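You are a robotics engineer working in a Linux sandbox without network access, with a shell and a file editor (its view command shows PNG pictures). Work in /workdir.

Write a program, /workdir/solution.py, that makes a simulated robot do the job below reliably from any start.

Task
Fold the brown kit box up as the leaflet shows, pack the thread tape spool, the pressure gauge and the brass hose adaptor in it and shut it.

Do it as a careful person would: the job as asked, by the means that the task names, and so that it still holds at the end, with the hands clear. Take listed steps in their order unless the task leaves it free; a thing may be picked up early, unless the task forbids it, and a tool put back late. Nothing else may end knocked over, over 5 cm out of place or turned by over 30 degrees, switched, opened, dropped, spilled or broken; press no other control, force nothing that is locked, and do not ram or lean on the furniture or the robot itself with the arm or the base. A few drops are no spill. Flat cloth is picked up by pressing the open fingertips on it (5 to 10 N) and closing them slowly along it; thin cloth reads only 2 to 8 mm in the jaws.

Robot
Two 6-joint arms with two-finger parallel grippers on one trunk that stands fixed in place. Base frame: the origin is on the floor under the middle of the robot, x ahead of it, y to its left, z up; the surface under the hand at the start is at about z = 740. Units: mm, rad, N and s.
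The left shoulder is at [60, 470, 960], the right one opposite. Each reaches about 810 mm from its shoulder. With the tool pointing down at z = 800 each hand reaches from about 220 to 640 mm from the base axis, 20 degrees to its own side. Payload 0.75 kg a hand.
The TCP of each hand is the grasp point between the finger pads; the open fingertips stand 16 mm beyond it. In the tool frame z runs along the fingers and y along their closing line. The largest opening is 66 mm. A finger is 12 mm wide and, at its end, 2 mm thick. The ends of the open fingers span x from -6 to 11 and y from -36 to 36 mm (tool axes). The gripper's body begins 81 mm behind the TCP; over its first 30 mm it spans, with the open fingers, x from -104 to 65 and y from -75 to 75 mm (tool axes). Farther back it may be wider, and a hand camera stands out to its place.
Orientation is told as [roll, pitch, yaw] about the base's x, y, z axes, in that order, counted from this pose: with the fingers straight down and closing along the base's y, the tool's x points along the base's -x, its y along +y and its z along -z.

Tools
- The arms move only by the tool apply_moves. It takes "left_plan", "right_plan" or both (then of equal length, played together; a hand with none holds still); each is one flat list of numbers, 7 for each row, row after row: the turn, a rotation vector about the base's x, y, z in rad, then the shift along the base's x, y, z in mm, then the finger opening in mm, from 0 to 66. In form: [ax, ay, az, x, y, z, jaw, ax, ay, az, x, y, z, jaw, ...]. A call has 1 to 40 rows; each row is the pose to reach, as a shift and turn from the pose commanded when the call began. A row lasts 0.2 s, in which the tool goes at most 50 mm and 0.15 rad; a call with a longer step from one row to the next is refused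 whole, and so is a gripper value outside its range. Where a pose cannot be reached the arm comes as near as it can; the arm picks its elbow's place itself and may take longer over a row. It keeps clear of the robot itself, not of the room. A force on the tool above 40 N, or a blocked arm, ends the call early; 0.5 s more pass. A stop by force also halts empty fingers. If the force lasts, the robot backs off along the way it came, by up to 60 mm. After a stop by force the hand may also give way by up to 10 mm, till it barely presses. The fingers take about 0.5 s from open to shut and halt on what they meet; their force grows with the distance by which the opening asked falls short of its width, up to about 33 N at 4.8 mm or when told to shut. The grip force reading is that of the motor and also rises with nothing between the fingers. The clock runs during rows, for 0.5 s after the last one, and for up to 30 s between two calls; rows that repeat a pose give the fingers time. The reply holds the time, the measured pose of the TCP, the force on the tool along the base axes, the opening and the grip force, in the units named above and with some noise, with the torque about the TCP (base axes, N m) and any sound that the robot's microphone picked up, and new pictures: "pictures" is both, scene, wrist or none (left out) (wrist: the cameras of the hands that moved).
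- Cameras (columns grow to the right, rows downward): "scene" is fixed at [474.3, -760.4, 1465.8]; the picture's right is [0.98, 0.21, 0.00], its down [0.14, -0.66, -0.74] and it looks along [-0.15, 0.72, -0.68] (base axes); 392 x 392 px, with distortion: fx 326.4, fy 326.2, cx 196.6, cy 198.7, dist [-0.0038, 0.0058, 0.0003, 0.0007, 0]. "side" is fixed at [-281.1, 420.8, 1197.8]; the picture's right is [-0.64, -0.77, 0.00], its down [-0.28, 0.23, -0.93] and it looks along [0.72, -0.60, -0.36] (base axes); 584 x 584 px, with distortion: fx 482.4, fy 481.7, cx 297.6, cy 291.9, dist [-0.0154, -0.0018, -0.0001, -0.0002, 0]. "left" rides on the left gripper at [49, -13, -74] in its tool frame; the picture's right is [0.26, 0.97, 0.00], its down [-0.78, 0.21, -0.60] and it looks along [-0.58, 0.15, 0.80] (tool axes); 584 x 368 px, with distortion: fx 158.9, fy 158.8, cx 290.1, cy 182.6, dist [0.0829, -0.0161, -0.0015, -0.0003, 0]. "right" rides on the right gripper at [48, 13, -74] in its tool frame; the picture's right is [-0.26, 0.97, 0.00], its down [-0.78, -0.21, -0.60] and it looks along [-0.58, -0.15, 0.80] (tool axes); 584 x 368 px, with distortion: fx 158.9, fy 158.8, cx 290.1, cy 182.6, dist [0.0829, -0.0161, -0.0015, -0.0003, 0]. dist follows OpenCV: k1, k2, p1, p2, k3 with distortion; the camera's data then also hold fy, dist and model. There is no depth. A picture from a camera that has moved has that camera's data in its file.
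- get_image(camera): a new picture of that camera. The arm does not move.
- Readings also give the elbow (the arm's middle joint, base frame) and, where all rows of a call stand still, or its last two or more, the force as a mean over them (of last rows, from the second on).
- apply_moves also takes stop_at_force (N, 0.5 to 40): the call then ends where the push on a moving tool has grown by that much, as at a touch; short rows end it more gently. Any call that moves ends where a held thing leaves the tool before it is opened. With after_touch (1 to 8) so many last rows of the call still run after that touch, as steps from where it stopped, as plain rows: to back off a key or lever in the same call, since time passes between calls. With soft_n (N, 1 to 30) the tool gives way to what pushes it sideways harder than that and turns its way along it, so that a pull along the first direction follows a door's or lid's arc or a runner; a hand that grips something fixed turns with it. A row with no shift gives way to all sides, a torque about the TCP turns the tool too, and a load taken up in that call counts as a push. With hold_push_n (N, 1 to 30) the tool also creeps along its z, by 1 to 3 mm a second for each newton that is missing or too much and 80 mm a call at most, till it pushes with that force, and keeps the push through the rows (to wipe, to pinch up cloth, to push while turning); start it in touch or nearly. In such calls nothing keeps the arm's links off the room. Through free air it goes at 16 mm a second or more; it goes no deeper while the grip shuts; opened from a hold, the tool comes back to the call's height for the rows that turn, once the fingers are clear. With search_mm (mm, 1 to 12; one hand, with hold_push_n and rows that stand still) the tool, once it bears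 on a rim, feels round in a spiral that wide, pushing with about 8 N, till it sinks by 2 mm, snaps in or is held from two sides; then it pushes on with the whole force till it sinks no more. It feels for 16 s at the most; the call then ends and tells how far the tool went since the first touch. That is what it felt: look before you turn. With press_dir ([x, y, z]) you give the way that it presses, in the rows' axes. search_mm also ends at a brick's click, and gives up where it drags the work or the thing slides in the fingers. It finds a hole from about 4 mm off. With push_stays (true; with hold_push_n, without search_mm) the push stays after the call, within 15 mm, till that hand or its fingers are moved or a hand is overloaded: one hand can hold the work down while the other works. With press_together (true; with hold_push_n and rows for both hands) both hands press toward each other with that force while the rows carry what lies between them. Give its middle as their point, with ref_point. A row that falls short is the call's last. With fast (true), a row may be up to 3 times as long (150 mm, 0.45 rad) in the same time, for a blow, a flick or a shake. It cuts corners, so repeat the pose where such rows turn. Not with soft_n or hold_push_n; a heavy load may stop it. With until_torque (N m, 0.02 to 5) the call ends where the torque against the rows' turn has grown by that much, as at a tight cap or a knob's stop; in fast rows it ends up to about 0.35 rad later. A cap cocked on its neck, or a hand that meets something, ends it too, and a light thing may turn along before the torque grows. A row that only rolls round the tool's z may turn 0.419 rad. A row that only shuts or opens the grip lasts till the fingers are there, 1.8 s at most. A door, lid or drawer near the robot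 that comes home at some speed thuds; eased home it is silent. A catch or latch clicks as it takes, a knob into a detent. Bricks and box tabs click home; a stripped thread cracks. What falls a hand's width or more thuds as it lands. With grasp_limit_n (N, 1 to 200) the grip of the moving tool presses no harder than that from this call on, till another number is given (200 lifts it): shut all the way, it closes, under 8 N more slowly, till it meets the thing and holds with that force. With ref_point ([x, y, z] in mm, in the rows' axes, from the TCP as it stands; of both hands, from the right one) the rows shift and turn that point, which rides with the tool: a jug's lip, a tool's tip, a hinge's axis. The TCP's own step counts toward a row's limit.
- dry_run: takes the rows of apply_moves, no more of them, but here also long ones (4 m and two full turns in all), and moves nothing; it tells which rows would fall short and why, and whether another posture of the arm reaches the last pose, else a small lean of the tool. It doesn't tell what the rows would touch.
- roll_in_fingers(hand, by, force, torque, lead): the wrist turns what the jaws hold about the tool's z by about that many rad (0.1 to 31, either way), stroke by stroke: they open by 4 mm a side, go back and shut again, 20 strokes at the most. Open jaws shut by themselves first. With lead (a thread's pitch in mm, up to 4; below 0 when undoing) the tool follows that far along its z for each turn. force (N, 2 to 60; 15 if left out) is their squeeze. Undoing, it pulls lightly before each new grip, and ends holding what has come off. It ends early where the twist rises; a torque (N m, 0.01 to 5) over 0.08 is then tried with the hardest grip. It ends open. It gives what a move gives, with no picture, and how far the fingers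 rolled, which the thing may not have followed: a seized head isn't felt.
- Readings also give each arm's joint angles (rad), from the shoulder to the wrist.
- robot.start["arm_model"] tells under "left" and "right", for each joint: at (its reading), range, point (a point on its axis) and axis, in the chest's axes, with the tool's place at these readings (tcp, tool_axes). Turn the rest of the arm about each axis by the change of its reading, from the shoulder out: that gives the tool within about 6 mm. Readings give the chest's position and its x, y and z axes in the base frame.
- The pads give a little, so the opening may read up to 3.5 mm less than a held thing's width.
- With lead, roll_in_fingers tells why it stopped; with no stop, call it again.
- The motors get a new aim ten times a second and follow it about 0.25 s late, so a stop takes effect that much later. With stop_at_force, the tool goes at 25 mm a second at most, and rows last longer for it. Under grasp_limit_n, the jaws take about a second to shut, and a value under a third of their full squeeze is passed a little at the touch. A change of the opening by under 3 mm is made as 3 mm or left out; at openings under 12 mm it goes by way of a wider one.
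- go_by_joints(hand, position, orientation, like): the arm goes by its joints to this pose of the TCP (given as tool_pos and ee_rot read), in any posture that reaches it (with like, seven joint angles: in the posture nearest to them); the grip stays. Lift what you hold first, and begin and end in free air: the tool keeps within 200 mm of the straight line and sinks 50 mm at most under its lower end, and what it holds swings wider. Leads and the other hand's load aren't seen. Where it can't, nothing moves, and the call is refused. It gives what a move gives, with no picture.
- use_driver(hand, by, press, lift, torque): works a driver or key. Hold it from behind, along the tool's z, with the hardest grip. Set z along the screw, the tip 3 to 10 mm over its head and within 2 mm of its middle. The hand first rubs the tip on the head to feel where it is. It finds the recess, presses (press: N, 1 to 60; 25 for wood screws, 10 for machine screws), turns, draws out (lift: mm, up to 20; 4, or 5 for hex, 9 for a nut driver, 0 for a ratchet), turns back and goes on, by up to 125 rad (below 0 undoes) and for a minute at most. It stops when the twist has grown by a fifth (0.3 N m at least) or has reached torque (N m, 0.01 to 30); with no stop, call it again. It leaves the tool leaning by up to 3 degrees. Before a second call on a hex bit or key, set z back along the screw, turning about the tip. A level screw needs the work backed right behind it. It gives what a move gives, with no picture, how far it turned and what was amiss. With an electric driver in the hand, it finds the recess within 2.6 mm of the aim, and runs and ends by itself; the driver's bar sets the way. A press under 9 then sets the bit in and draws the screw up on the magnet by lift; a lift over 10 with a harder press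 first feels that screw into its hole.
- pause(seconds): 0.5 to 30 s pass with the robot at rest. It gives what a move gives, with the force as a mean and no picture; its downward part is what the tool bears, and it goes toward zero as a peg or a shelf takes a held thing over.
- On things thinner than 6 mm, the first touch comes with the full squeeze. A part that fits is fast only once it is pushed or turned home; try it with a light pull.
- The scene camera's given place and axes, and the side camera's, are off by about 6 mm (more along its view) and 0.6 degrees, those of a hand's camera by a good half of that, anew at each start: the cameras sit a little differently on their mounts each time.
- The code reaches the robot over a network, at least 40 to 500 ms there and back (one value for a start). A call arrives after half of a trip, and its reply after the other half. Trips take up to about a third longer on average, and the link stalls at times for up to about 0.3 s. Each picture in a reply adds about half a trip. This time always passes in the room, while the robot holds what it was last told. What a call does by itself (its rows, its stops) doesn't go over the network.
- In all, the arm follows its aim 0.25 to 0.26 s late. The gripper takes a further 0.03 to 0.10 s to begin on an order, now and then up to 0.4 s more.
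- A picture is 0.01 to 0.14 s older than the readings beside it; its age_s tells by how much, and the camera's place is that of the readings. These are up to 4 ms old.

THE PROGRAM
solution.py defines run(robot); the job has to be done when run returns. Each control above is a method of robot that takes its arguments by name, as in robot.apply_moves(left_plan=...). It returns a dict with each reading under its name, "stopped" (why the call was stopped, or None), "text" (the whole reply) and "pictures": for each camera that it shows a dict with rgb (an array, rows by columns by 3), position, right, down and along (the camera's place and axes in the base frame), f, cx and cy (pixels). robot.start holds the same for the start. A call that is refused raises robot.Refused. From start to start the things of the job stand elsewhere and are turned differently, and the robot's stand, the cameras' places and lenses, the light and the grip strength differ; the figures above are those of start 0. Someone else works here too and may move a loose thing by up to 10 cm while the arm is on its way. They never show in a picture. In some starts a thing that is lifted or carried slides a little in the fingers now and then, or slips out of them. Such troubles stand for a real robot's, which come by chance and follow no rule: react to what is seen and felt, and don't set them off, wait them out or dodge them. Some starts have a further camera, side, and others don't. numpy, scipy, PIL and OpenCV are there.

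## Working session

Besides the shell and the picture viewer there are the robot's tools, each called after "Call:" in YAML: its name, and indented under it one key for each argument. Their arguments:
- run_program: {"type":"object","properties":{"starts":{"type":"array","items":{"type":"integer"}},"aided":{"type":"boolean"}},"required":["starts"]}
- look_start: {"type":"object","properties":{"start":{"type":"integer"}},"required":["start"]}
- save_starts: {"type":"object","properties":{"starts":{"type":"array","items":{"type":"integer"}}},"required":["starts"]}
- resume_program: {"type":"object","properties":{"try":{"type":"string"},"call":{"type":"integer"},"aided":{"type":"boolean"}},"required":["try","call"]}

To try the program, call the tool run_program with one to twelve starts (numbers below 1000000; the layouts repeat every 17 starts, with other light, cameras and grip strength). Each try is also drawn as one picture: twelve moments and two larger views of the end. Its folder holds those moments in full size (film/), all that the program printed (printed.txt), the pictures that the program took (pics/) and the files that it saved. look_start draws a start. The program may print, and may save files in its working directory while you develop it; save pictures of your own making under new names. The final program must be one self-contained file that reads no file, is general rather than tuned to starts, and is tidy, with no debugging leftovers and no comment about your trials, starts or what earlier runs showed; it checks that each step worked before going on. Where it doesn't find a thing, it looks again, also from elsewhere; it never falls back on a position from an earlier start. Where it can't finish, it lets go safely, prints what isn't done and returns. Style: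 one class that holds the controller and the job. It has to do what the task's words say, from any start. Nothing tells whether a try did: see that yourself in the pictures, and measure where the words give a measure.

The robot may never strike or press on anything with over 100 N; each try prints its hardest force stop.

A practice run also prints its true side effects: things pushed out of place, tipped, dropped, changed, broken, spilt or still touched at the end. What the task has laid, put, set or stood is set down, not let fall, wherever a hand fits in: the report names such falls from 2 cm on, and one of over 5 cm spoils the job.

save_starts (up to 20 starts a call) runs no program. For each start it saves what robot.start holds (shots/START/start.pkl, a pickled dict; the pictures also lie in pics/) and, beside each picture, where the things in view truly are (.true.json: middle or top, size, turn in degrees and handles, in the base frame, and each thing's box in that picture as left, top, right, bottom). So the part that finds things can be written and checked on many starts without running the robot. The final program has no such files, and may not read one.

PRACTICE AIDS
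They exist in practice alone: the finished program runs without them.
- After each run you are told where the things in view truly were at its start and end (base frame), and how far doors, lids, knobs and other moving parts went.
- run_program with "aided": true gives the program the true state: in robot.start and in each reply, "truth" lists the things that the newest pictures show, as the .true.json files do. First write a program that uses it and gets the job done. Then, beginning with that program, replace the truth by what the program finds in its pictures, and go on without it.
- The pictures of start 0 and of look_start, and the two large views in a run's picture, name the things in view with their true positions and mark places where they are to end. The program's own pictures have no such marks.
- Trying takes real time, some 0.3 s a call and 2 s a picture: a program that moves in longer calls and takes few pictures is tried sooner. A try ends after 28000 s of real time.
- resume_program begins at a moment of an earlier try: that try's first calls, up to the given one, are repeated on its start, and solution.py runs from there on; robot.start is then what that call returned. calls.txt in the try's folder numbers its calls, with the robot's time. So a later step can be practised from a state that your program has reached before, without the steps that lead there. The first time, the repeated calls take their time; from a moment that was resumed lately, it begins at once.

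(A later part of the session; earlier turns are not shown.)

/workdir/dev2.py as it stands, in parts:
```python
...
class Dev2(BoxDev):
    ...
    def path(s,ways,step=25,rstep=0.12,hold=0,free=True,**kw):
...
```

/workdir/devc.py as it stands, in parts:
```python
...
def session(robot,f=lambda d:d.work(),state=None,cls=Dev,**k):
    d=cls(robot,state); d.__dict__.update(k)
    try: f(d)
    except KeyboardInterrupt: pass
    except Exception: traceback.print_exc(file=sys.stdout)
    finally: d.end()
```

```bash
cd /workdir; sed -n 283,560p part_job.py
```

```text
        tips = np.array([evenly(np.r_[line[:1], bend, line[-1:]] * [1, 1, 0], len(line)) for bend in bends])
        between = np.linalg.norm(tips[:, :, None] - tips[:, None], axis=-1)
        low = self.scenery([name, 'leaflet'])
        far = np.linalg.norm(tips[..., None, :2] - low[:, :2], axis=-1)
        near = far < np.minimum(55, np.maximum(far[:, :1], 38) - 1 + between[:, 0, :, None] / 5)
        need = np.where(near, low[:, 2] + low[:, 3], 0).max(-1, initial=0) + 16
        tips[..., 2] = (need[:, None] - between).max(-1)
        tips = np.concatenate([np.maximum(tips, (-np.inf, -np.inf, TABLE + least)) for least in (28, 50, 72)])
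        ways = track(np.broadcast_to(tools, tips.shape + (3,)), tips, 66, 0)
        room = self.room(*self.balls(hand, ways.axes, tips, 66), self.body(OTHER[hand]), self.scenery([name]), True)
        cost = (np.minimum(self.effort(hand, ways), 100) + (np.maximum(32 - room, 0) ** 2).mean(1) / 6 + (tips[..., 2].max(1) - TABLE) / 12
                + np.linalg.norm(np.diff(tips, axis=1), axis=2).sum(1) / 200 + (self.inside_table(tips) < 15).any(1) * 5)
        self.note('carry', cost.argmin(), cost.min(), tips[cost.argmin(), :, 2].max() - TABLE, room[cost.argmin()].min())
        return list(zip(tools, tips[cost.argmin()]))

    def carry(self, name, hand, axes, tip):
        """Take the part in a hand to above a pose, and go on if it only slides in the fingers; gives a shot from there."""
        self.park(OTHER[hand])
        for tries_left in (2, 1, 0):
            path = self.carry_path(name, hand, axes, tip)
            try:
                self.move(hand, path[:1], 12, free=False, carrying=True, rest=0)
                self.move(hand, path[1:], 22, free=False, carrying=True, rest=2, pictures='wrist')
                return self.shot(hand, self.reading)
            except RuntimeError:
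                if not (tries_left and self.grips(hand, name)):
                    raise
            finally:
                self.parts[name] = np.r_[self.pose(hand)[1][:2], self.parts[name][2]]

    def set_down(self, name, hand, axes, tip):
        """Lower the part in a hand until it stands, let go of it and see where it is; gives a shot from above it."""
        self.move(hand, [(axes, np.r_[tip[:2], self.pose(hand, self.aim[hand])[1][2]]), (axes, tip + 5 * Z)], 10, free=False, rest=0)
        self.move(hand, [(axes, tip), (None, None, None, -3 * Z)], 3, free=False)
        self.probe(hand, 'put', False)
        self.carrier = None
        opening = min(66, max(self.reading[hand + '_opening'], PARTS[name][2]) + 9)
        self.move(hand, [(None, None, opening), (), (), (None, None, None, np.zeros(3)), (None, tip + 25 * Z)], 10, free=False, rest=0)
        self.move(hand, [(None, tip + 75 * Z), (None, None, 66)], rest=2, pictures='wrist')
        shot = self.shot(hand, self.reading)
        if not self.spot_part(name, [shot], tip, (60, 60)):
            self.seek_part(name)
        return shot

    def plan_aside(self, name, hand, pose, zone, taker):
        """The cost of the best spot outside a zone for a part that a hand holds in a pose, and the pose there.

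        The spot is to be easy for the hand that is to take the part next, or else far from the middle of the work.
        """
        start = np.r_[self.parts[name][:2], 0]
        spots = grid(np.arange(260, 730, 20), np.arange(-560, 660, 20), [0])
        spots = spots[(self.inside_table(spots) > 42) & (np.linalg.norm((spots - self.place())[:, :2], axis=1) > 100)]
        bearing = np.arctan2(*(np.r_[spots, [start]] - self.shoulder[hand]).T[1::-1])
        spots[:, 2] = bearing[:-1] - bearing[-1]
        there = carried(track(pose[0][None], [pose[1]], 66, 0), start, spots)
        upright = carried(track(about(2, np.arange(4) * np.pi / 2) @ DOWN, [pose[1]], 66, 0), start, spots)
        ease = {h: np.minimum(self.effort(h, upright).min(1), 5) + np.maximum(
            np.linalg.norm((spots - self.shoulder[h])[:, :2], axis=1) - 540, 0) / 40 + np.maximum(320 - spots[:, 0], 0) / 15 for h in HANDS}
        points = placed(np.array([[0, 0, 10.]]), spots)
        solid = self.gap(points, 0, np.r_[self.scenery([name]), balls_at(self.footprint(self.place()), 0),
                                          balls_at(np.r_[self.obstacles * [1, 1, 0] + TABLE * Z, self.clutter], 45)])
        free, middle = self.gap(points, 0, zone), np.linalg.norm(spots[:, :2] - (430, 50), axis=1)
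        cost = (self.effort(hand, there)[:, 0] + (np.maximum(85 - solid, 0) / 20) ** 2
                + (2 * ease[taker] if taker else np.minimum(*ease.values()) + np.maximum(430 - middle, 0) / 50)
                + np.where(free < 42, 12 + ease[OTHER[hand]], (np.maximum(90 - free, 0) / 45) ** 2)
                + np.linalg.norm((spots - start)[:, :2], axis=1) / 500 + (np.maximum(90 - self.inside_table(spots), 0) / 45) ** 2)
        ways = track(there.axes[:, 0, 0], there.tips[:, 0], 66, np.where(solid > 45, cost, np.inf))
        cost, index = self.choose(hand, ways, self.scenery(PARTS))
        return cost, index is not None and (ways.axes[index, 0], ways.tips[index, 0])

    def set_aside(self, name, zone, taker=None):
        """Move a part out of a zone, to where it can be taken up again."""
        yaws = np.radians([yaw for yaw in range(0, 360, 15) if name != 'gauge' or 45 <= yaw % 180 <= 135])
        options = []
        for hand in HANDS:
            for lean in ((-10, 0, 10), (-20, 20), (-30, 30), (-50, -40, 40, 50)):
                ways = self.for_fingers(self.grasps(name, np.nan_to_num(self.parts[name]), yaws, lean), self.scenery([name]))
                cost, index = self.choose(hand, ways, self.scenery(PARTS))
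                if index is not None:
                    options.append((cost + self.plan_aside(name, hand, (ways.axes[index, 0], ways.tips[index, 0]), zone, taker)[0], hand, lean))
        cost, hand, leans = min(options, default=(np.inf, None, None))
        self.stuck.add(name)
        if not np.isfinite(cost):
            raise RuntimeError(f'there is no place for the {name}')
        self.pick(name, yaws, leans, [hand])
        self.stuck.remove(name)
        held = self.pose(hand, self.aim[hand])
        pose = self.plan_aside(name, hand, held, zone, taker)[1] or held
        self.note('aside', name, hand, cost, self.parts[name], pose[1])
        self.carry(name, hand, *pose)
        self.set_down(name, hand, *pose)

    def clear(self, zone):
        for _ in range(7):
            crowd = self.in_the_way(zone)
            if not crowd:
                return
            self.set_aside(max(crowd, key=lambda name: np.linalg.norm(self.parts[name][:2] - (430, 100))), zone)
        self.stuck.update(crowd)
        raise RuntimeError('the parts are in the way')

    def fetch(self, name):
        """Bring in a part that no hand can take from straight above, while the flat blank leaves room for that."""
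        if self.choose_hand(self.takes(name, np.arange(12) * np.pi / 6), self.scenery(PARTS))[1] is None:
            self.set_aside(name, balls_at(self.footprint(self.place()), 70))
        return True

    def berth(self, name):
        place = BERTHS[name][0]
        return np.r_[self.at(*place[:2], 0)[:2], self.place()[2] + place[2]]

    def lies_well(self, name):
        """Whether a part is in the box, clear of the other parts and of where they, the wings and the flap are to go."""
        points = (self.part_balls(name)[:, :3] - self.box()[1]) @ self.box()[0]
        gaps = [np.hypot(*(self.parts[name] - (self.parts[other] if other in self.packed else self.berth(other)))[:2])
                - PARTS[other][0] - PARTS[name][0] + 3 + 3 * (other in self.packed) for other in PARTS if other != name]
        self.note('lies', name, abs(points[:, :2] - (0, 5)).max(0), gaps)
        return bool((abs(points[:, :2] - (0, 5)) < (63, 47)).all()) and min(gaps) > 0

    def takes(self, name, yaws):
        return self.for_fingers(self.grasps(name, np.nan_to_num(self.parts[name]), yaws), self.scenery([name]))

    def choose_packer(self):
        """Rank the hands by how well they get at the parts and into the box, and bring the box to the first."""
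        tips = np.array([np.r_[self.berth(name)[:2], TABLE + 7] for name in PARTS])
        ways = track(self.box()[0] @ about(2, np.arange(4) * np.pi / 2) @ DOWN, tips, 60, 0)
        costs = {hand: self.station(ways, None, [hand], 1)[0]
                 + sum(min(self.choose(hand, self.takes(name, np.arange(12) * np.pi / 6), self.scenery(PARTS))[0], 4) for name in PARTS)
                 for hand in HANDS}
        self.packers = sorted(HANDS, key=costs.get)
        self.note('packers', costs)
        self.team_up(ways, None, self.packers[:1], 1.5)

    def bring_together(self, name, hand, flips, yaws):
        """Get the box and a part to where a hand reaches both; gives the best of the two ways round, or None."""
        if not np.isfinite(self.station(self.grasps(name, self.berth(name), flips), None, [hand], 4)[0]):
            return None
        self.team_up(self.grasps(name, self.berth(name), flips), None, [hand], 4)
        last = np.full(3, np.inf)
        for tries_left in (3, 2, 1, 0):
            costs = np.array([self.choose(hand, self.takes(name, own), self.scenery(PARTS))[0] for own in yaws])
            cost, index = self.choose(hand, self.grasps(name, self.berth(name), flips)._replace(dislike=costs), self.scenery(PARTS))
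            futile = not tries_left or np.hypot(*(self.parts[name] - last)[:2]) < 20
            if cost < 8 or futile or index is not None and self.in_box(self.parts[name]):
                return index
            last = self.parts[name]
            self.set_aside(name, balls_at(self.footprint(self.place()), 20), hand)

    def pack(self, name):
        """Put a part at its berth in the box; gives whether it lies well."""
        def pose():
            berths = self.grasps(name, self.berth(name), flips)
            return berths.axes[index, 0], berths.tips[index, 0]

        flips = BERTHS[name][1] - BERTHS[name][0][2] + np.array([0, np.pi])
        yaws = flips[:, None] if name == 'gauge' else [np.radians(range(0, 360, 15))] * 2
        if not self.packers:
            self.choose_packer()
        if np.isnan(self.parts[name][2]):
            self.spot_part(name, [self.look_at(self.part_balls(name)[:, :3], [])], self.parts[name], (100, 100))
        for hand in self.packers:
            index = self.bring_together(name, hand, flips, yaws)
            if index is not None:
                break
        else:
            raise RuntimeError(f'the {name} is out of reach')
        self.watch_box([self.look_at(self.footprint(self.place())[:20], [], hands=[hand])])
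        self.pick(name, yaws[index], (0,), [hand])
        for _ in range(3):
            if self.refit_box([self.carry(name, hand, *pose())]):
                break
        self.watch_box([self.set_down(name, hand, *pose())])
        if self.lies_well(name):
            self.packed.add(name)
        return name in self.packed

    # ---- folding --------------------------------------------------------------------------

    def arc(self, name, point, angles):
        return [self.spot(name, point, {name: a}) for a in angles]

    @staticmethod
    def pad_end(axes, way, jaw=PUSH_JAW):
        """From the middle of the open fingertips to the lower corner of the pad that lies toward a way."""
        corners = (FINGER_END[[0, 3]] + Y * jaw / 2 * np.sign(axes[:, 1] @ way)) @ axes.T
        return corners[corners[:, 2].argmin()]

    def pad_stances(self, way, leans, jaw=PUSH_JAW):
        """Ways to push against a direction with one pad of the open jaws: axes, the pad's end, dislike."""
        toward = np.degrees(np.arctan2(-way[1], -way[0]))
        options = [(lean, aside, roll) for lean in leans for aside in range(-36, 37, 9) for roll in (90, 270)]
        axes = np.array([leaning(toward, lean) @ DOWN @ turn(way * np.radians(aside)) @ leaning(0, 0, toward + roll)
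                         for lean, aside, roll in options])
        return (axes, np.array([self.pad_end(a, way, jaw) for a in axes]),
                np.array([(lean / 30) ** 2 + (aside / 30) ** 2 for lean, aside, _ in options]))

    def steer(self, point, way):
        """What to add to each newton of a push so that it points toward the holding hand."""
        aside, reach = np.cross(Z, way), self.pose(self.holder)[1] - point
        return aside * np.clip(reach @ aside / max(-reach @ way, 1), -.27, .27)

    def lift(self, hand, name, edge, hinge, last, end, pushes):
        """Put the pad on the table beside a flat panel, push at its edge and raise it by friction about a hinge.

        The pushes are those along the panel, at first and at last, and across it. Gives whether the pad kept its hold,
        which shows in the jaws being forced open a little.
        """
        def holds():
            return self.reading[hand + '_opening'] > idle + .25 + pushes[1] / 50

        (start, way, _), idle = self.spot(name, edge, {hinge: 0}), self.reading[hand + '_opening']
        aside, outside = self.steer(start, way), start + way * 7 - Z * HALF - end
        self.move(hand, [(None, outside + 7 * Z)])
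        J = self.jacobian(hand, self.aim[hand])[:3]
        pushes = np.minimum(pushes, 68 / np.linalg.norm(J @ (way @ J / STIFF)))
        self.move(hand, [(None, outside, None, -5 * Z), (None, outside - way * 7),
                         (None, None, None, pushes[0] * (aside - way) - 3.5 * Z)], 4, free=False, rest=2)
        self.probe(hand, 'at edge')
        if holds():
            stops, radius = [], (start - self.frames()[hinge][2]) @ way
            angles = np.degrees(np.cumsum(np.minimum(1.2 + np.arange(40) * .2, 4.4)) / radius)
            for angle in angles[angles < last]:
                point, out, face = self.spot(name, edge, {hinge: angle})
                stops.append((None, point - face * HALF - out * min(4, angle / 7) - end, None,
                              np.interp(angle / last, (.2, .8), pushes[:2]) * (aside - out) + face * pushes[2] * min(1, angle / 10)))
            self.move(hand, stops, 4.5, free=False)
            self.probe(hand, 'lifted')
        held = holds()
        self.move(hand, [(None, self.pose(hand, self.aim[hand])[1] + way * 10 + 6 * Z, None, np.zeros(3)),
                         (None, outside + way * 28 + 45 * Z)], 10, pictures='wrist')
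        self.loosen(3, .02)
        return held

    def heel(self, name, angle):
        """The turn by which the hand leans back as it presses a panel over."""
        return turn(self.frames()[name][3] * -np.radians(np.clip((angle - 85) * .35, 0, 24)))

    def push_stops(self, name, edge, axes, end, first, last, crease, pry):
        """With the pad under a panel's raised edge, swing the panel from one angle to another."""
        angles = np.linspace(first, last, int((last - first) / 11) + 2)
        aside, stops = self.steer(*self.spot(name, edge, {name: 0})[:2]), []
        for angle, (point, out, face) in zip(angles, self.arc(name, edge, angles)):
            under = axes[:, 2] if axes[:, 2] @ face < 0 else -out
            tip = point - face * HALF + under * np.clip((point[2] - TABLE - 4) * .8, 0, 13)
            strut, heel = np.interp(angle, (20, 80), (7, 0)), self.heel(name, angle)
            push = crease * (1 + angle / 300) + np.interp(angle, (last - 14, last + 1), (0, pry))
            stops.append((heel @ axes, tip - heel @ end, None, (aside - out) * strut + face * push))
        return [stops[0][:2]] + stops

    def pushing(self, name):
        """The ways to raise a flat panel and press it over."""
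        fold = OVERFOLDS[name]
        start, way, _ = self.spot(name, fold.edge, {name: 0})
        inset = np.array(fold.further) - np.array(PANELS[name][2]) * 13
        tips = [start + way * 10, start + way * 35 + 45 * Z] + [p for p, _, _ in self.arc(name, inset, (20, 90, 120, fold.most))]
        heels = np.array([self.heel(name, a) for a in (0, 0, 20, 90, 120, fold.most)])
        axes, ends, dislike = self.pad_stances(way, (7, 13))
        return track(heels @ axes[:, None], tips - apply(heels, ends[:, None]), PUSH_JAW, dislike)._replace(push=-LIFT_PUSHES[0] * way)

    def overfold(self, name):
        """Raise a flat panel by its edge and press it so far over that it springs back to where it is to stand."""
        fold = OVERFOLDS[name]
        hand, _, axes = self.hold_for(self.pushing(name), fold.spots, 22)
        start, way, _ = self.spot(name, fold.edge, {name: 0})
        end = self.pad_end(axes, way)
        self.approach(hand, axes, start + way * 14 + Z * (self.spot(name, fold.edge)[0][2] - TABLE + 30) - end, PUSH_JAW)
        ears = [ear for ear in HINGES if PANELS[ear][0] == name]
        for push in LIFT_PUSHES:
            if self.folds()[name] > 9:
                break
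            held = self.lift(hand, name, fold.edge, name, 46, end, (push, 9, fold.crease))
            self.expect(name, 17 * held, 3)
            shots = [self.shot(hand, self.reading)]
            self.fit(shots)
            self.measure(shots, name, np.arange(0, 61, 4.0), ears)
            self.probe(hand, 'rest', False)
        if self.folds()[name] <= 9:
            self.let_go(self.holder)
```

```bash
cd /workdir; sed -n 560,772p part_job.py
```

```text
            self.let_go(self.holder)
            return False
        self.press_over(hand, name, axes, end)
        for ear in ears:
            self.expect(ear, -30, 10)
        return self.stands(name)

    def press_over(self, hand, name, axes, end):
        """Get the pad under a raised panel, press it over until the finger's place tells that it is far enough, and leave."""
        fold, way = OVERFOLDS[name], self.spot(name, (0, 0), {name: 0})[1]
        harder = self.count(name)
        goal, first = fold.most + 3 * harder, min(self.folds()[name], 60) * .8
        stops = self.push_stops(name, fold.further, axes, end, first, goal - 22 * (not fold.dwell), fold.crease, fold.pry * (1 + harder / 8))
        self.move(hand, [(None, stops[0][1] + way * 15)], 10)
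        self.expect(name, fold.rest, 6)
        self.move(hand, stops, 7, free=False, rest=2)
        self.probe(hand, 'pressed')
        if (self.pose(hand)[1] - stops[-1][1])[2] < -10:
            raise RuntimeError(f'the {name} was not under the finger')
        (hinge, axis), pad = self.frames()[name][2:], stops[-1][0] @ axes.T @ end
        for _ in range(4):
            if fold.dwell:
                self.wait(1.5)
            reach = self.pose(hand)[1] + pad - hinge
            missing = goal - np.degrees(np.arctan2(reach[2], reach @ way))
            self.note('angle', goal - missing)
            if missing < 3:
                break
            swing = turn(axis * np.radians(min(missing, 14)) * (not fold.pry))
            self.move(hand, [(None, hinge + swing @ (self.pose(hand, self.aim[hand])[1] + pad - hinge) - pad, None,
                              swing @ self.load[hand] + .3 * fold.pry * unit(self.load[hand]))], 4, free=False, rest=2)
        if fold.dwell:
            self.wait(fold.dwell)
        self.probe(hand, 'dwelt')
        stops, back = [], np.linspace(fold.most - 20, fold.most * .45, 4)
        for angle, (point, _, face) in zip(back, self.arc(name, np.array(fold.further) - np.array(PANELS[name][2]) * 13, back)):
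            heel = self.heel(name, angle)
            stops.append((heel @ axes, point - face * 6 - heel @ end, None, np.zeros(3)))
        self.move(hand, stops + [(None, stops[-1][1] + 40 * Z)], 12)

    def ear_poses(self, name, angles):
        """How the tool may pinch an ear from above as that turns through some angles: axes, fingertips, dislike."""
        side, sign = PANELS[name][0], int(name[-1] + '1')
        options = [(lean, flip) for lean in (-16, -8, 0, 8, 16) for flip in (1, -1)]
        grasps = np.array([about(2, np.radians(lean)) @ np.c_[Y * flip * -sign, Z * flip, -sign * X] for lean, flip in options])
        folds = [{name: a, side: 88} for a in angles]
        return (np.array([self.frames(f)[name][0] for f in folds]) @ grasps[:, None],
                np.array([self.spot(name, (sign * 118.5, PANELS[name][2][1] * 101.3), f)[0] for f in folds]),
                np.array([(lean / 20) ** 2 for lean, _ in options]))

    def turning(self, name):
        axes, tips, dislike = self.ear_poses(name, np.r_[self.folds()[name], np.linspace(self.folds()[name], 148, 6)])
        return track(axes, tips + np.eye(7)[0, :, None] * Z * 45, 20, dislike)

    def fold_ear(self, name):
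        """Pinch an ear and turn it about its crease, far enough that it stays across the box."""
        hand, index, axes = self.hold_for(self.turning(name), EAR_SPOTS, 12)
        self.approach(hand, axes, self.ear_poses(name, [self.folds()[name]])[1][0] + 45 * Z, 40)
        axes, tips, _ = self.ear_poses(name, np.linspace(self.folds()[name], 148, 15))
        self.move(hand, [(axes[index, 0], tips[0])], 12)
        self.move(hand, [(None, None, 12), (None, None, 0), (), ()] + list(zip(axes[index], tips)), 10, free=False, rest=2)
        self.probe(hand, 'turned')
        self.wait(5)
        axes, tips, _ = self.ear_poses(name, [130, 110, 95, 86])
        self.expect(name, 87, 6)
        self.move(hand, list(zip(axes[index], tips)) + [(None, None, 30), (), (), (None, tips[-1] + 45 * Z)], 12)
        return self.stands(name)

    def tilt(self, angle):
        """The turn by which a tool comes to point further toward the lid."""
        return turn(self.box()[0][:, 0] * np.radians(angle))

    def fold_front(self):
        """Raise the front wall, roll the inner wall over the ears and press its tabs home."""
        course = ((10, -167, 3), (10, -192, 48), (38, -186, 10), (38, -66, 88), (30, -47, 42), (20, -47, 29), (0, -56, 12))
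        way = -self.box()[0][:, 1]
        axes, _, dislike = self.pad_stances(way, (0,))
        ways = track(np.array([self.tilt(lean) for lean, _, _ in course]) @ axes[:, None],
                     [self.at(0, y, z) for _, y, z in course], 36, dislike)._replace(push=-11 * way, alone=1)
        hand, _, steep = self.hold_for(ways, FRONT_SPOTS, 21, 3.5)
        axes, self.heard = self.tilt(-10) @ steep, ''
        if self.folds()['front'] < 35:
            end = self.pad_end(steep, -self.box()[0][:, 1])
            self.approach(hand, steep, self.at(0, -184, 55) - end, PUSH_JAW)
            if not any(self.folds()['front'] > 8 or self.lift_front(hand, end, push - 3) for push in LIFT_PUSHES):
                self.let_go(self.holder)
                return False
            self.raise_front(hand, axes)
        else:
            self.close_front(hand, axes)
        self.roll_inner(hand, axes)
        self.pinch_front(hand, axes)
        return self.front_is_locked()

    def front_is_locked(self):
        """Whether the tabs have clicked and the front wall is seen to stand by itself."""
        if 'click' in self.heard:
            for name, angle in (('front', 89), ('top', 80), ('inner', 99)):
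                self.expect(name, angle, 3)
        angle = self.inspect('front', np.arange(0, 110, 5.0), ('top',))
        if angle < 80:
            self.heard = ''
            for name in ('top', 'inner'):
                self.expect(name, 50 * (angle > 35), 8)
        return 'click' in self.heard

    def lift_front(self, hand, end, push):
        """Raise the front wall, with the inner wall on it, until it stays clear of the table."""
        held = self.lift(hand, 'inner', (0, -171.9), 'front', 46, end, (push, 7, 2))
        self.expect('front', 13 if held else 3, 4)
        shots = [self.shot(hand, self.reading)]
        self.fit(shots)
        self.measure(shots, 'front', np.arange(0, 31, 3.0), ('top', 'inner'))
        self.probe(hand, 'rest', False)
        return self.folds()['front'] > 8 - 3 * held

    def raise_front(self, hand, axes):
        """With the back of the far finger under the inner wall's edge, swing the front wall up against the ears."""
        tool, slope, across = self.tilt(38) @ axes, self.tilt(38 - 23) @ -Z, self.tilt(38) @ self.box()[0][:, 1]
        stops = [(tool, self.at(0, -195, 40), 0), (None, self.at(0, -188, 12))]
        for i, angle in enumerate(np.linspace(self.folds()['front'], 88, 12)):
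            point, out, face = self.spot('inner', (0, -171.9), {'front': angle, 'top': 7 * bool(i), 'inner': 5 * bool(i)})
            jaw = np.interp(angle, (50, 88), (0, 56))
            tip = point - face * HALF + (slope if slope @ face < 0 else -out) * np.clip(point[2] - TABLE - 7, 0, 19)
            stops.append((None, tip - across * (2 + jaw / 2), jaw, (face * 2.6 - out * np.interp(angle, (35, 75), (4, 0))) * bool(i)))
        self.move(hand, stops[:2], 14)
        self.move(hand, stops[2:], 7, free=False, rest=0)
        self.expect('front', 88, 3)
        self.probe(hand, 'front up')

    def close_front(self, hand, axes):
        """Push a front wall whose inner wall is already bent up against the ears with the near finger."""
        tool = self.tilt(38) @ axes
        end, stops = self.pad_end(tool, -self.box()[0][:, 1], 66), []
        self.approach(hand, tool, self.at(0, -140, 85) - end, 66)
        for angle in np.linspace(min(self.folds()['front'], 80) - 12, 91, 7):
            point, _, face = self.spot('front', (0, -102), {'front': angle})
            stops.append((None, point - face * HALF - end, None, face * np.interp(angle, (45, 90), (0, 6.5)) * bool(stops)))
        self.move(hand, stops, 7, free=False, rest=0)
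        self.expect('front', 90, 3)
        self.probe(hand, 'front up')

    def roll_inner(self, hand, axes):
        """Bend the inner wall over the ears with the far finger while the near one comes to back the front wall."""
        back, first, stops = self.box()[0][:, 1], min(self.folds()['top'] + self.folds()['inner'] + 12, 102), []
        for total in np.linspace(first, 114, int((114 - first) / 12) + 2):
            top, lean = min(total * .8, 94), np.interp(total, (45, 90, 114), (38, 29, 20))
            chain, tool, across = {'front': 90.5, 'top': top, 'inner': total - top}, self.tilt(lean) @ axes, self.tilt(lean) @ back
            tip = self.behind('inner', (0, np.interp(total, (45, 90), (-154, -158))), chain,
                              self.finger_skin(tool, 0, [np.sign(tool[:, 1] @ back)]))
            backed = max(first > 50, np.interp(total, (50, 105), (0, 1)))
            jaw = min(56, (tip - self.at(0, -68, 0)) @ back / (across @ back) + 28 * (1 - backed))
            push = [np.interp(total, (10, 50, 90, 114), row) for row in ((5, 7.5, 7.5, 7), (-1, 0, 1.5, 1.5), (0, 0, 2 * backed, 3))]
            _, out, face = self.spot('inner', (0, 0), chain)
            stops.append((tool, tip - across * jaw / 2, jaw, push @ np.array([face, out, back])))
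        for name, angle in (('front', 50), ('top', 48), ('inner', 20)):
            self.expect(name, angle, 6)
        self.move(hand, stops + [(None, None, None, back - 6 * Z)], 4, free=False)
        self.probe(hand, 'rolled')

    def pinch_front(self, hand, axes):
        """Squeeze the inner wall against the front wall and stroke it down so that its tabs click.

        While its crease is still fresh the tabs stall on the base; each squeeze bends the crease further for the next.
        """
        def astride(lean, jaw, push):
            return self.tilt(lean) @ axes, self.at(0, -68, 21) + self.tilt(lean) @ back * max(jaw, 8) / 2, jaw, -push * Z

        back, holder = self.box()[0][:, 1], self.holder
        self.let_go(holder)
        self.move(holder, [(None, self.pose(holder)[1] + 60 * back + 25 * Z)])
        self.probe(hand, 'alone')
        self.move(hand, [astride(13, 40, 5), astride(6, 34, 4)], 3, free=False, rest=0)
        self.probe(hand, 'straight')
        self.expect('inner', 48, 8)
        self.move(hand, [astride(0, 24, 3), astride(0, 0, 2)], 3, free=False)
        self.wait(2)
        self.probe(hand, 'pinched')
        hopeful = self.count('front') > 1 or self.reading[hand + '_opening'] < 14
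        for push in (13, 23):
            if hopeful and self.reading[hand + '_opening'] > 9.5:
                self.move(hand, [(None, self.pose(hand)[1], None, -push * Z)], free=False, rest=8)
                self.probe(hand, 'eased')
        for limit in (16, 11, 7):
            if hopeful and 'click' not in self.heard:
                self.move(hand, [(None, self.pose(hand)[1] - 3 * Z, None, -24 * Z)], free=False, rest=5, grasp_limit_n=limit)
                self.probe(hand, 'pushed')
        self.move(hand, [(None, self.pose(hand)[1], 24, np.zeros(3)), (), ()], free=False, grasp_limit_n=200)
        self.move(hand, [(None, self.pose(hand)[1] - 6 * back, 66), (), (), (None, self.at(0, -72, 110))], 12)
        self.loosen(5, .04)

    # ---- the lid --------------------------------------------------------------------------

    def cradle(self, axes, back, lid, jaw):
        """Where the fingertips go to have one on the lid and the other behind the back wall."""
        point, out, face = self.spot('lid', (0, 162.7), {'back': back, 'lid': lid})
        return point - face * (HALF + .5) - axes[:, 1] * np.sign(axes[:, 1] @ out) * (jaw / 2 + 1)

    def lid_stances(self, toward, lean):
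        """Ways to lean the tool along the box's y, with the jaws closing in that plane: axes, dislike."""
        options = [(aside, roll) for aside in range(-24, 25, 8) for roll in (0, 180)]
        return (self.box()[0] @ np.array([leaning(toward, lean, roll) @ about(1, np.radians(aside)) for aside, roll in options]),
                np.array([(aside / 18) ** 2 for aside, _ in options]))

    @staticmethod
    def lid_chain(total):
        """How the creases of back wall and lid share a turn."""
        lid = max(total - 90, min(total * .28, 12))
        return {'back': total - lid, 'lid': lid}

    def flap_poses(self, axes, totals):
        """The tool's axes and fingertips as they pinch the flap while the lid is turned up by some angles."""
        return [(self.tilt(total) @ axes, self.spot('flap', (0, 265), self.lid_chain(total))[0]) for total in totals]
```

```bash
cd /workdir; sh build.sh; cat > solution.py <<'E'
import sys; sys.path.insert(0,'/workdir')
from devc import *
def run(robot): session(robot, until=lambda d:len(d.done)>=5, probing=True)
E
cat build.sh; cat ov.sh lg.sh
```

```text
cd /workdir; cat part_head.py part_motion.py part_vision.py part_plan.py part_job.py > core.py
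for f in /workdir/runs/$1_start*; do echo "--- ${f##*/}"; grep -E "^==|While|AGAIN|Error" $f/out.txt | grep -v -E "get at|up t" | sed -E 's/== state ([0-9]+) (fold the |pack the |lock the |find the )?/\1 /; s/ t [0-9.]+ cpu [0-9]+//; s/While trying to [a-z ]+[+-]?: /!!/; s/a move ended early \(stopped in //; s/ \(the readings.*//; s/; the commanded.*//; s/the force on the tool passed its limit at//; s/AGAIN .*/AGAIN/; s/front ear/fe/; s/back ear/be/' | tr '\n' ';' | cut -c1-1100; echo; done
# lg.sh RUN from to [width]
awk -v a=$2 -v b=$3 '{ if (match($0,/^ *\[[0-9]+\]/)) {s=substr($0,RSTART,RLENGTH); gsub(/[^0-9]/,"",s); n=s+0} if (n>=a && n<=b) print }' /workdir/runs/$1/out.txt | grep -v -E "${5:-\] (watch|tour|DONE)}" | sed -E 's/ box \([^)]*\)//; s/\.0\b//g' | cut -c1-${4:-210}
```

Call:
run_program:
  starts: [20]
  aided: true

```text
start 20: the program ran to its end; ended at 212 s after 83 calls; force stops 0; side effects: none; picture: runs/061_start20/film.png
truly, at the start (base frame, mm): brown kit box middle [322.0, 303.0, 741.0], turned 63.0 degrees; thread tape spool middle [540.0, 185.0, 749.0], turned -106.0 degrees; brown kit box inside top [320.0, 304.0, 743.0], turned 63.0 degrees; pressure gauge middle [512.0, -57.0, 750.0], turned 97.0 degrees; brass hose adaptor middle [324.0, -6.0, 751.0], turned -124.0 degrees; brown kit box front wall middle [404.0, 261.0, 741.0], turned to -0.0 degrees (shut 90.0, open 0.0); brown kit box wall top middle [430.0, 248.0, 741.0], turned to -0.0 degrees (shut 90.0, open 0.0); brown kit box right side middle [370.0, 398.0, 741.0], turned to -0.0 degrees (shut 90.0, open 0.0); brown kit box inner wall middle [455.0, 235.0, 741.0], turned to -0.0 degrees (shut 90.0, open 0.0); brown kit box right front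 ear middle [452.0, 357.0, 741.0], turned to -0.0 degrees (shut 90.0, open 0.0); brown kit box left side middle [273.0, 207.0, 741.0], turned to -0.0 degrees (shut 90.0, open 0.0); brown kit box left front ear middle [356.0, 166.0, 741.0], turned to -0.0 degrees (shut 90.0, open 0.0); brown kit box back wall middle [239.0, 344.0, 741.0], turned to -0.0 degrees (shut 90.0, open 0.0); brown kit box right back ear middle [288.0, 440.0, 741.0], turned to 0.0 degrees (shut 90.0, open 0.0); brown kit box left back ear middle [191.0, 248.0, 741.0], turned to 0.0 degrees (shut 90.0, open 0.0); brown kit box lid middle [161.0, 383.0, 741.0], turned to -0.0 degrees (shut 90.0, open 0.0)
truly, at the end (base frame, mm): brown kit box middle [409.0, 122.0, 741.0], turned 58.0 degrees; thread tape spool middle [360.0, -83.0, 749.0], turned -136.0 degrees; brown kit box inside top [407.0, 123.0, 743.0], turned 58.0 degrees; pressure gauge middle [614.0, -320.0, 750.0], turned 69.0 degrees; brass hose adaptor middle [547.0, -240.0, 751.0], turned -165.0 degrees; brown kit box left side middle [366.0, 54.0, 767.0], turned to 92.6 degrees (shut 90.0, open 0.0); brown kit box left front ear middle [430.0, -7.0, 768.0], turned to -34.4 degrees (shut 90.0, open 0.0); brown kit box left back ear middle [284.0, 87.0, 768.0], turned to -34.4 degrees (shut 90.0, open 0.0); brown kit box front wall middle [487.0, 73.0, 742.0], turned to 0.0 degrees (shut 90.0, open 0.0); brown kit box back wall middle [331.0, 172.0, 742.0], turned to 0.0 degrees (shut 90.0, open 0.0); brown kit box right side middle [466.0, 213.0, 742.0], turned to 0.3 degrees (shut 90.0, open 0.0); brown kit box wall top middle [511.0, 57.0, 742.0], turned to 0.0 degrees (shut 90.0, open 0.0); brown kit box right front ear middle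 [544.0, 163.0, 742.0], turned to 0.2 degrees (shut 90.0, open 0.0); brown kit box right back ear middle [389.0, 262.0, 742.0], turned to 0.3 degrees (shut 90.0, open 0.0); brown kit box inner wall middle [535.0, 42.0, 742.0], turned to 0.0 degrees (shut 90.0, open 0.0); brown kit box lid middle [257.0, 218.0, 741.0], turned to -0.0 degrees (shut 90.0, open 0.0)
truly, parts that move: brown kit box front wall turns from 90 (shut) to 0 (open) degrees: -0 at the start, -0 to 0.1 on the way, 0 at the end; brown kit box wall top turns from 90 (shut) to 0 (open) degrees: -0 at the start, -0 to -0 on the way, 0 at the end; brown kit box right side turns from 90 (shut) to 0 (open) degrees: -0 at the start, -0 to 0.3 on the way, 0.3 at the end; brown kit box inner wall turns from 90 (shut) to 0 (open) degrees: -0 at the start, -0 to -0 on the way, 0 at the end; brown kit box right front ear turns from 90 (shut) to 0 (open) degrees: -0 at the start, -0 to 0.3 on the way, 0.2 at the end; brown kit box left side turns from 90 (shut) to 0 (open) degrees: -0 at the start, -0 to 156.4 on the way, 92.6 at the end; brown kit box left front ear turns from 90 (shut) to 0 (open) degrees: -0 at the start, -63.9 to 0.2 on the way, -34.4 at the end; brown kit box back wall turns from 90 (shut) to 0 (open) degrees: -0 at the start, -0 to 0.2 on the way, 0 at the end
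```

```bash
cd /workdir; cat > solution.py <<'E'
import sys; sys.path.insert(0,'/workdir')
from devc import *
def run(robot): session(robot, probing=True)
E
```

```text
(no output)
```

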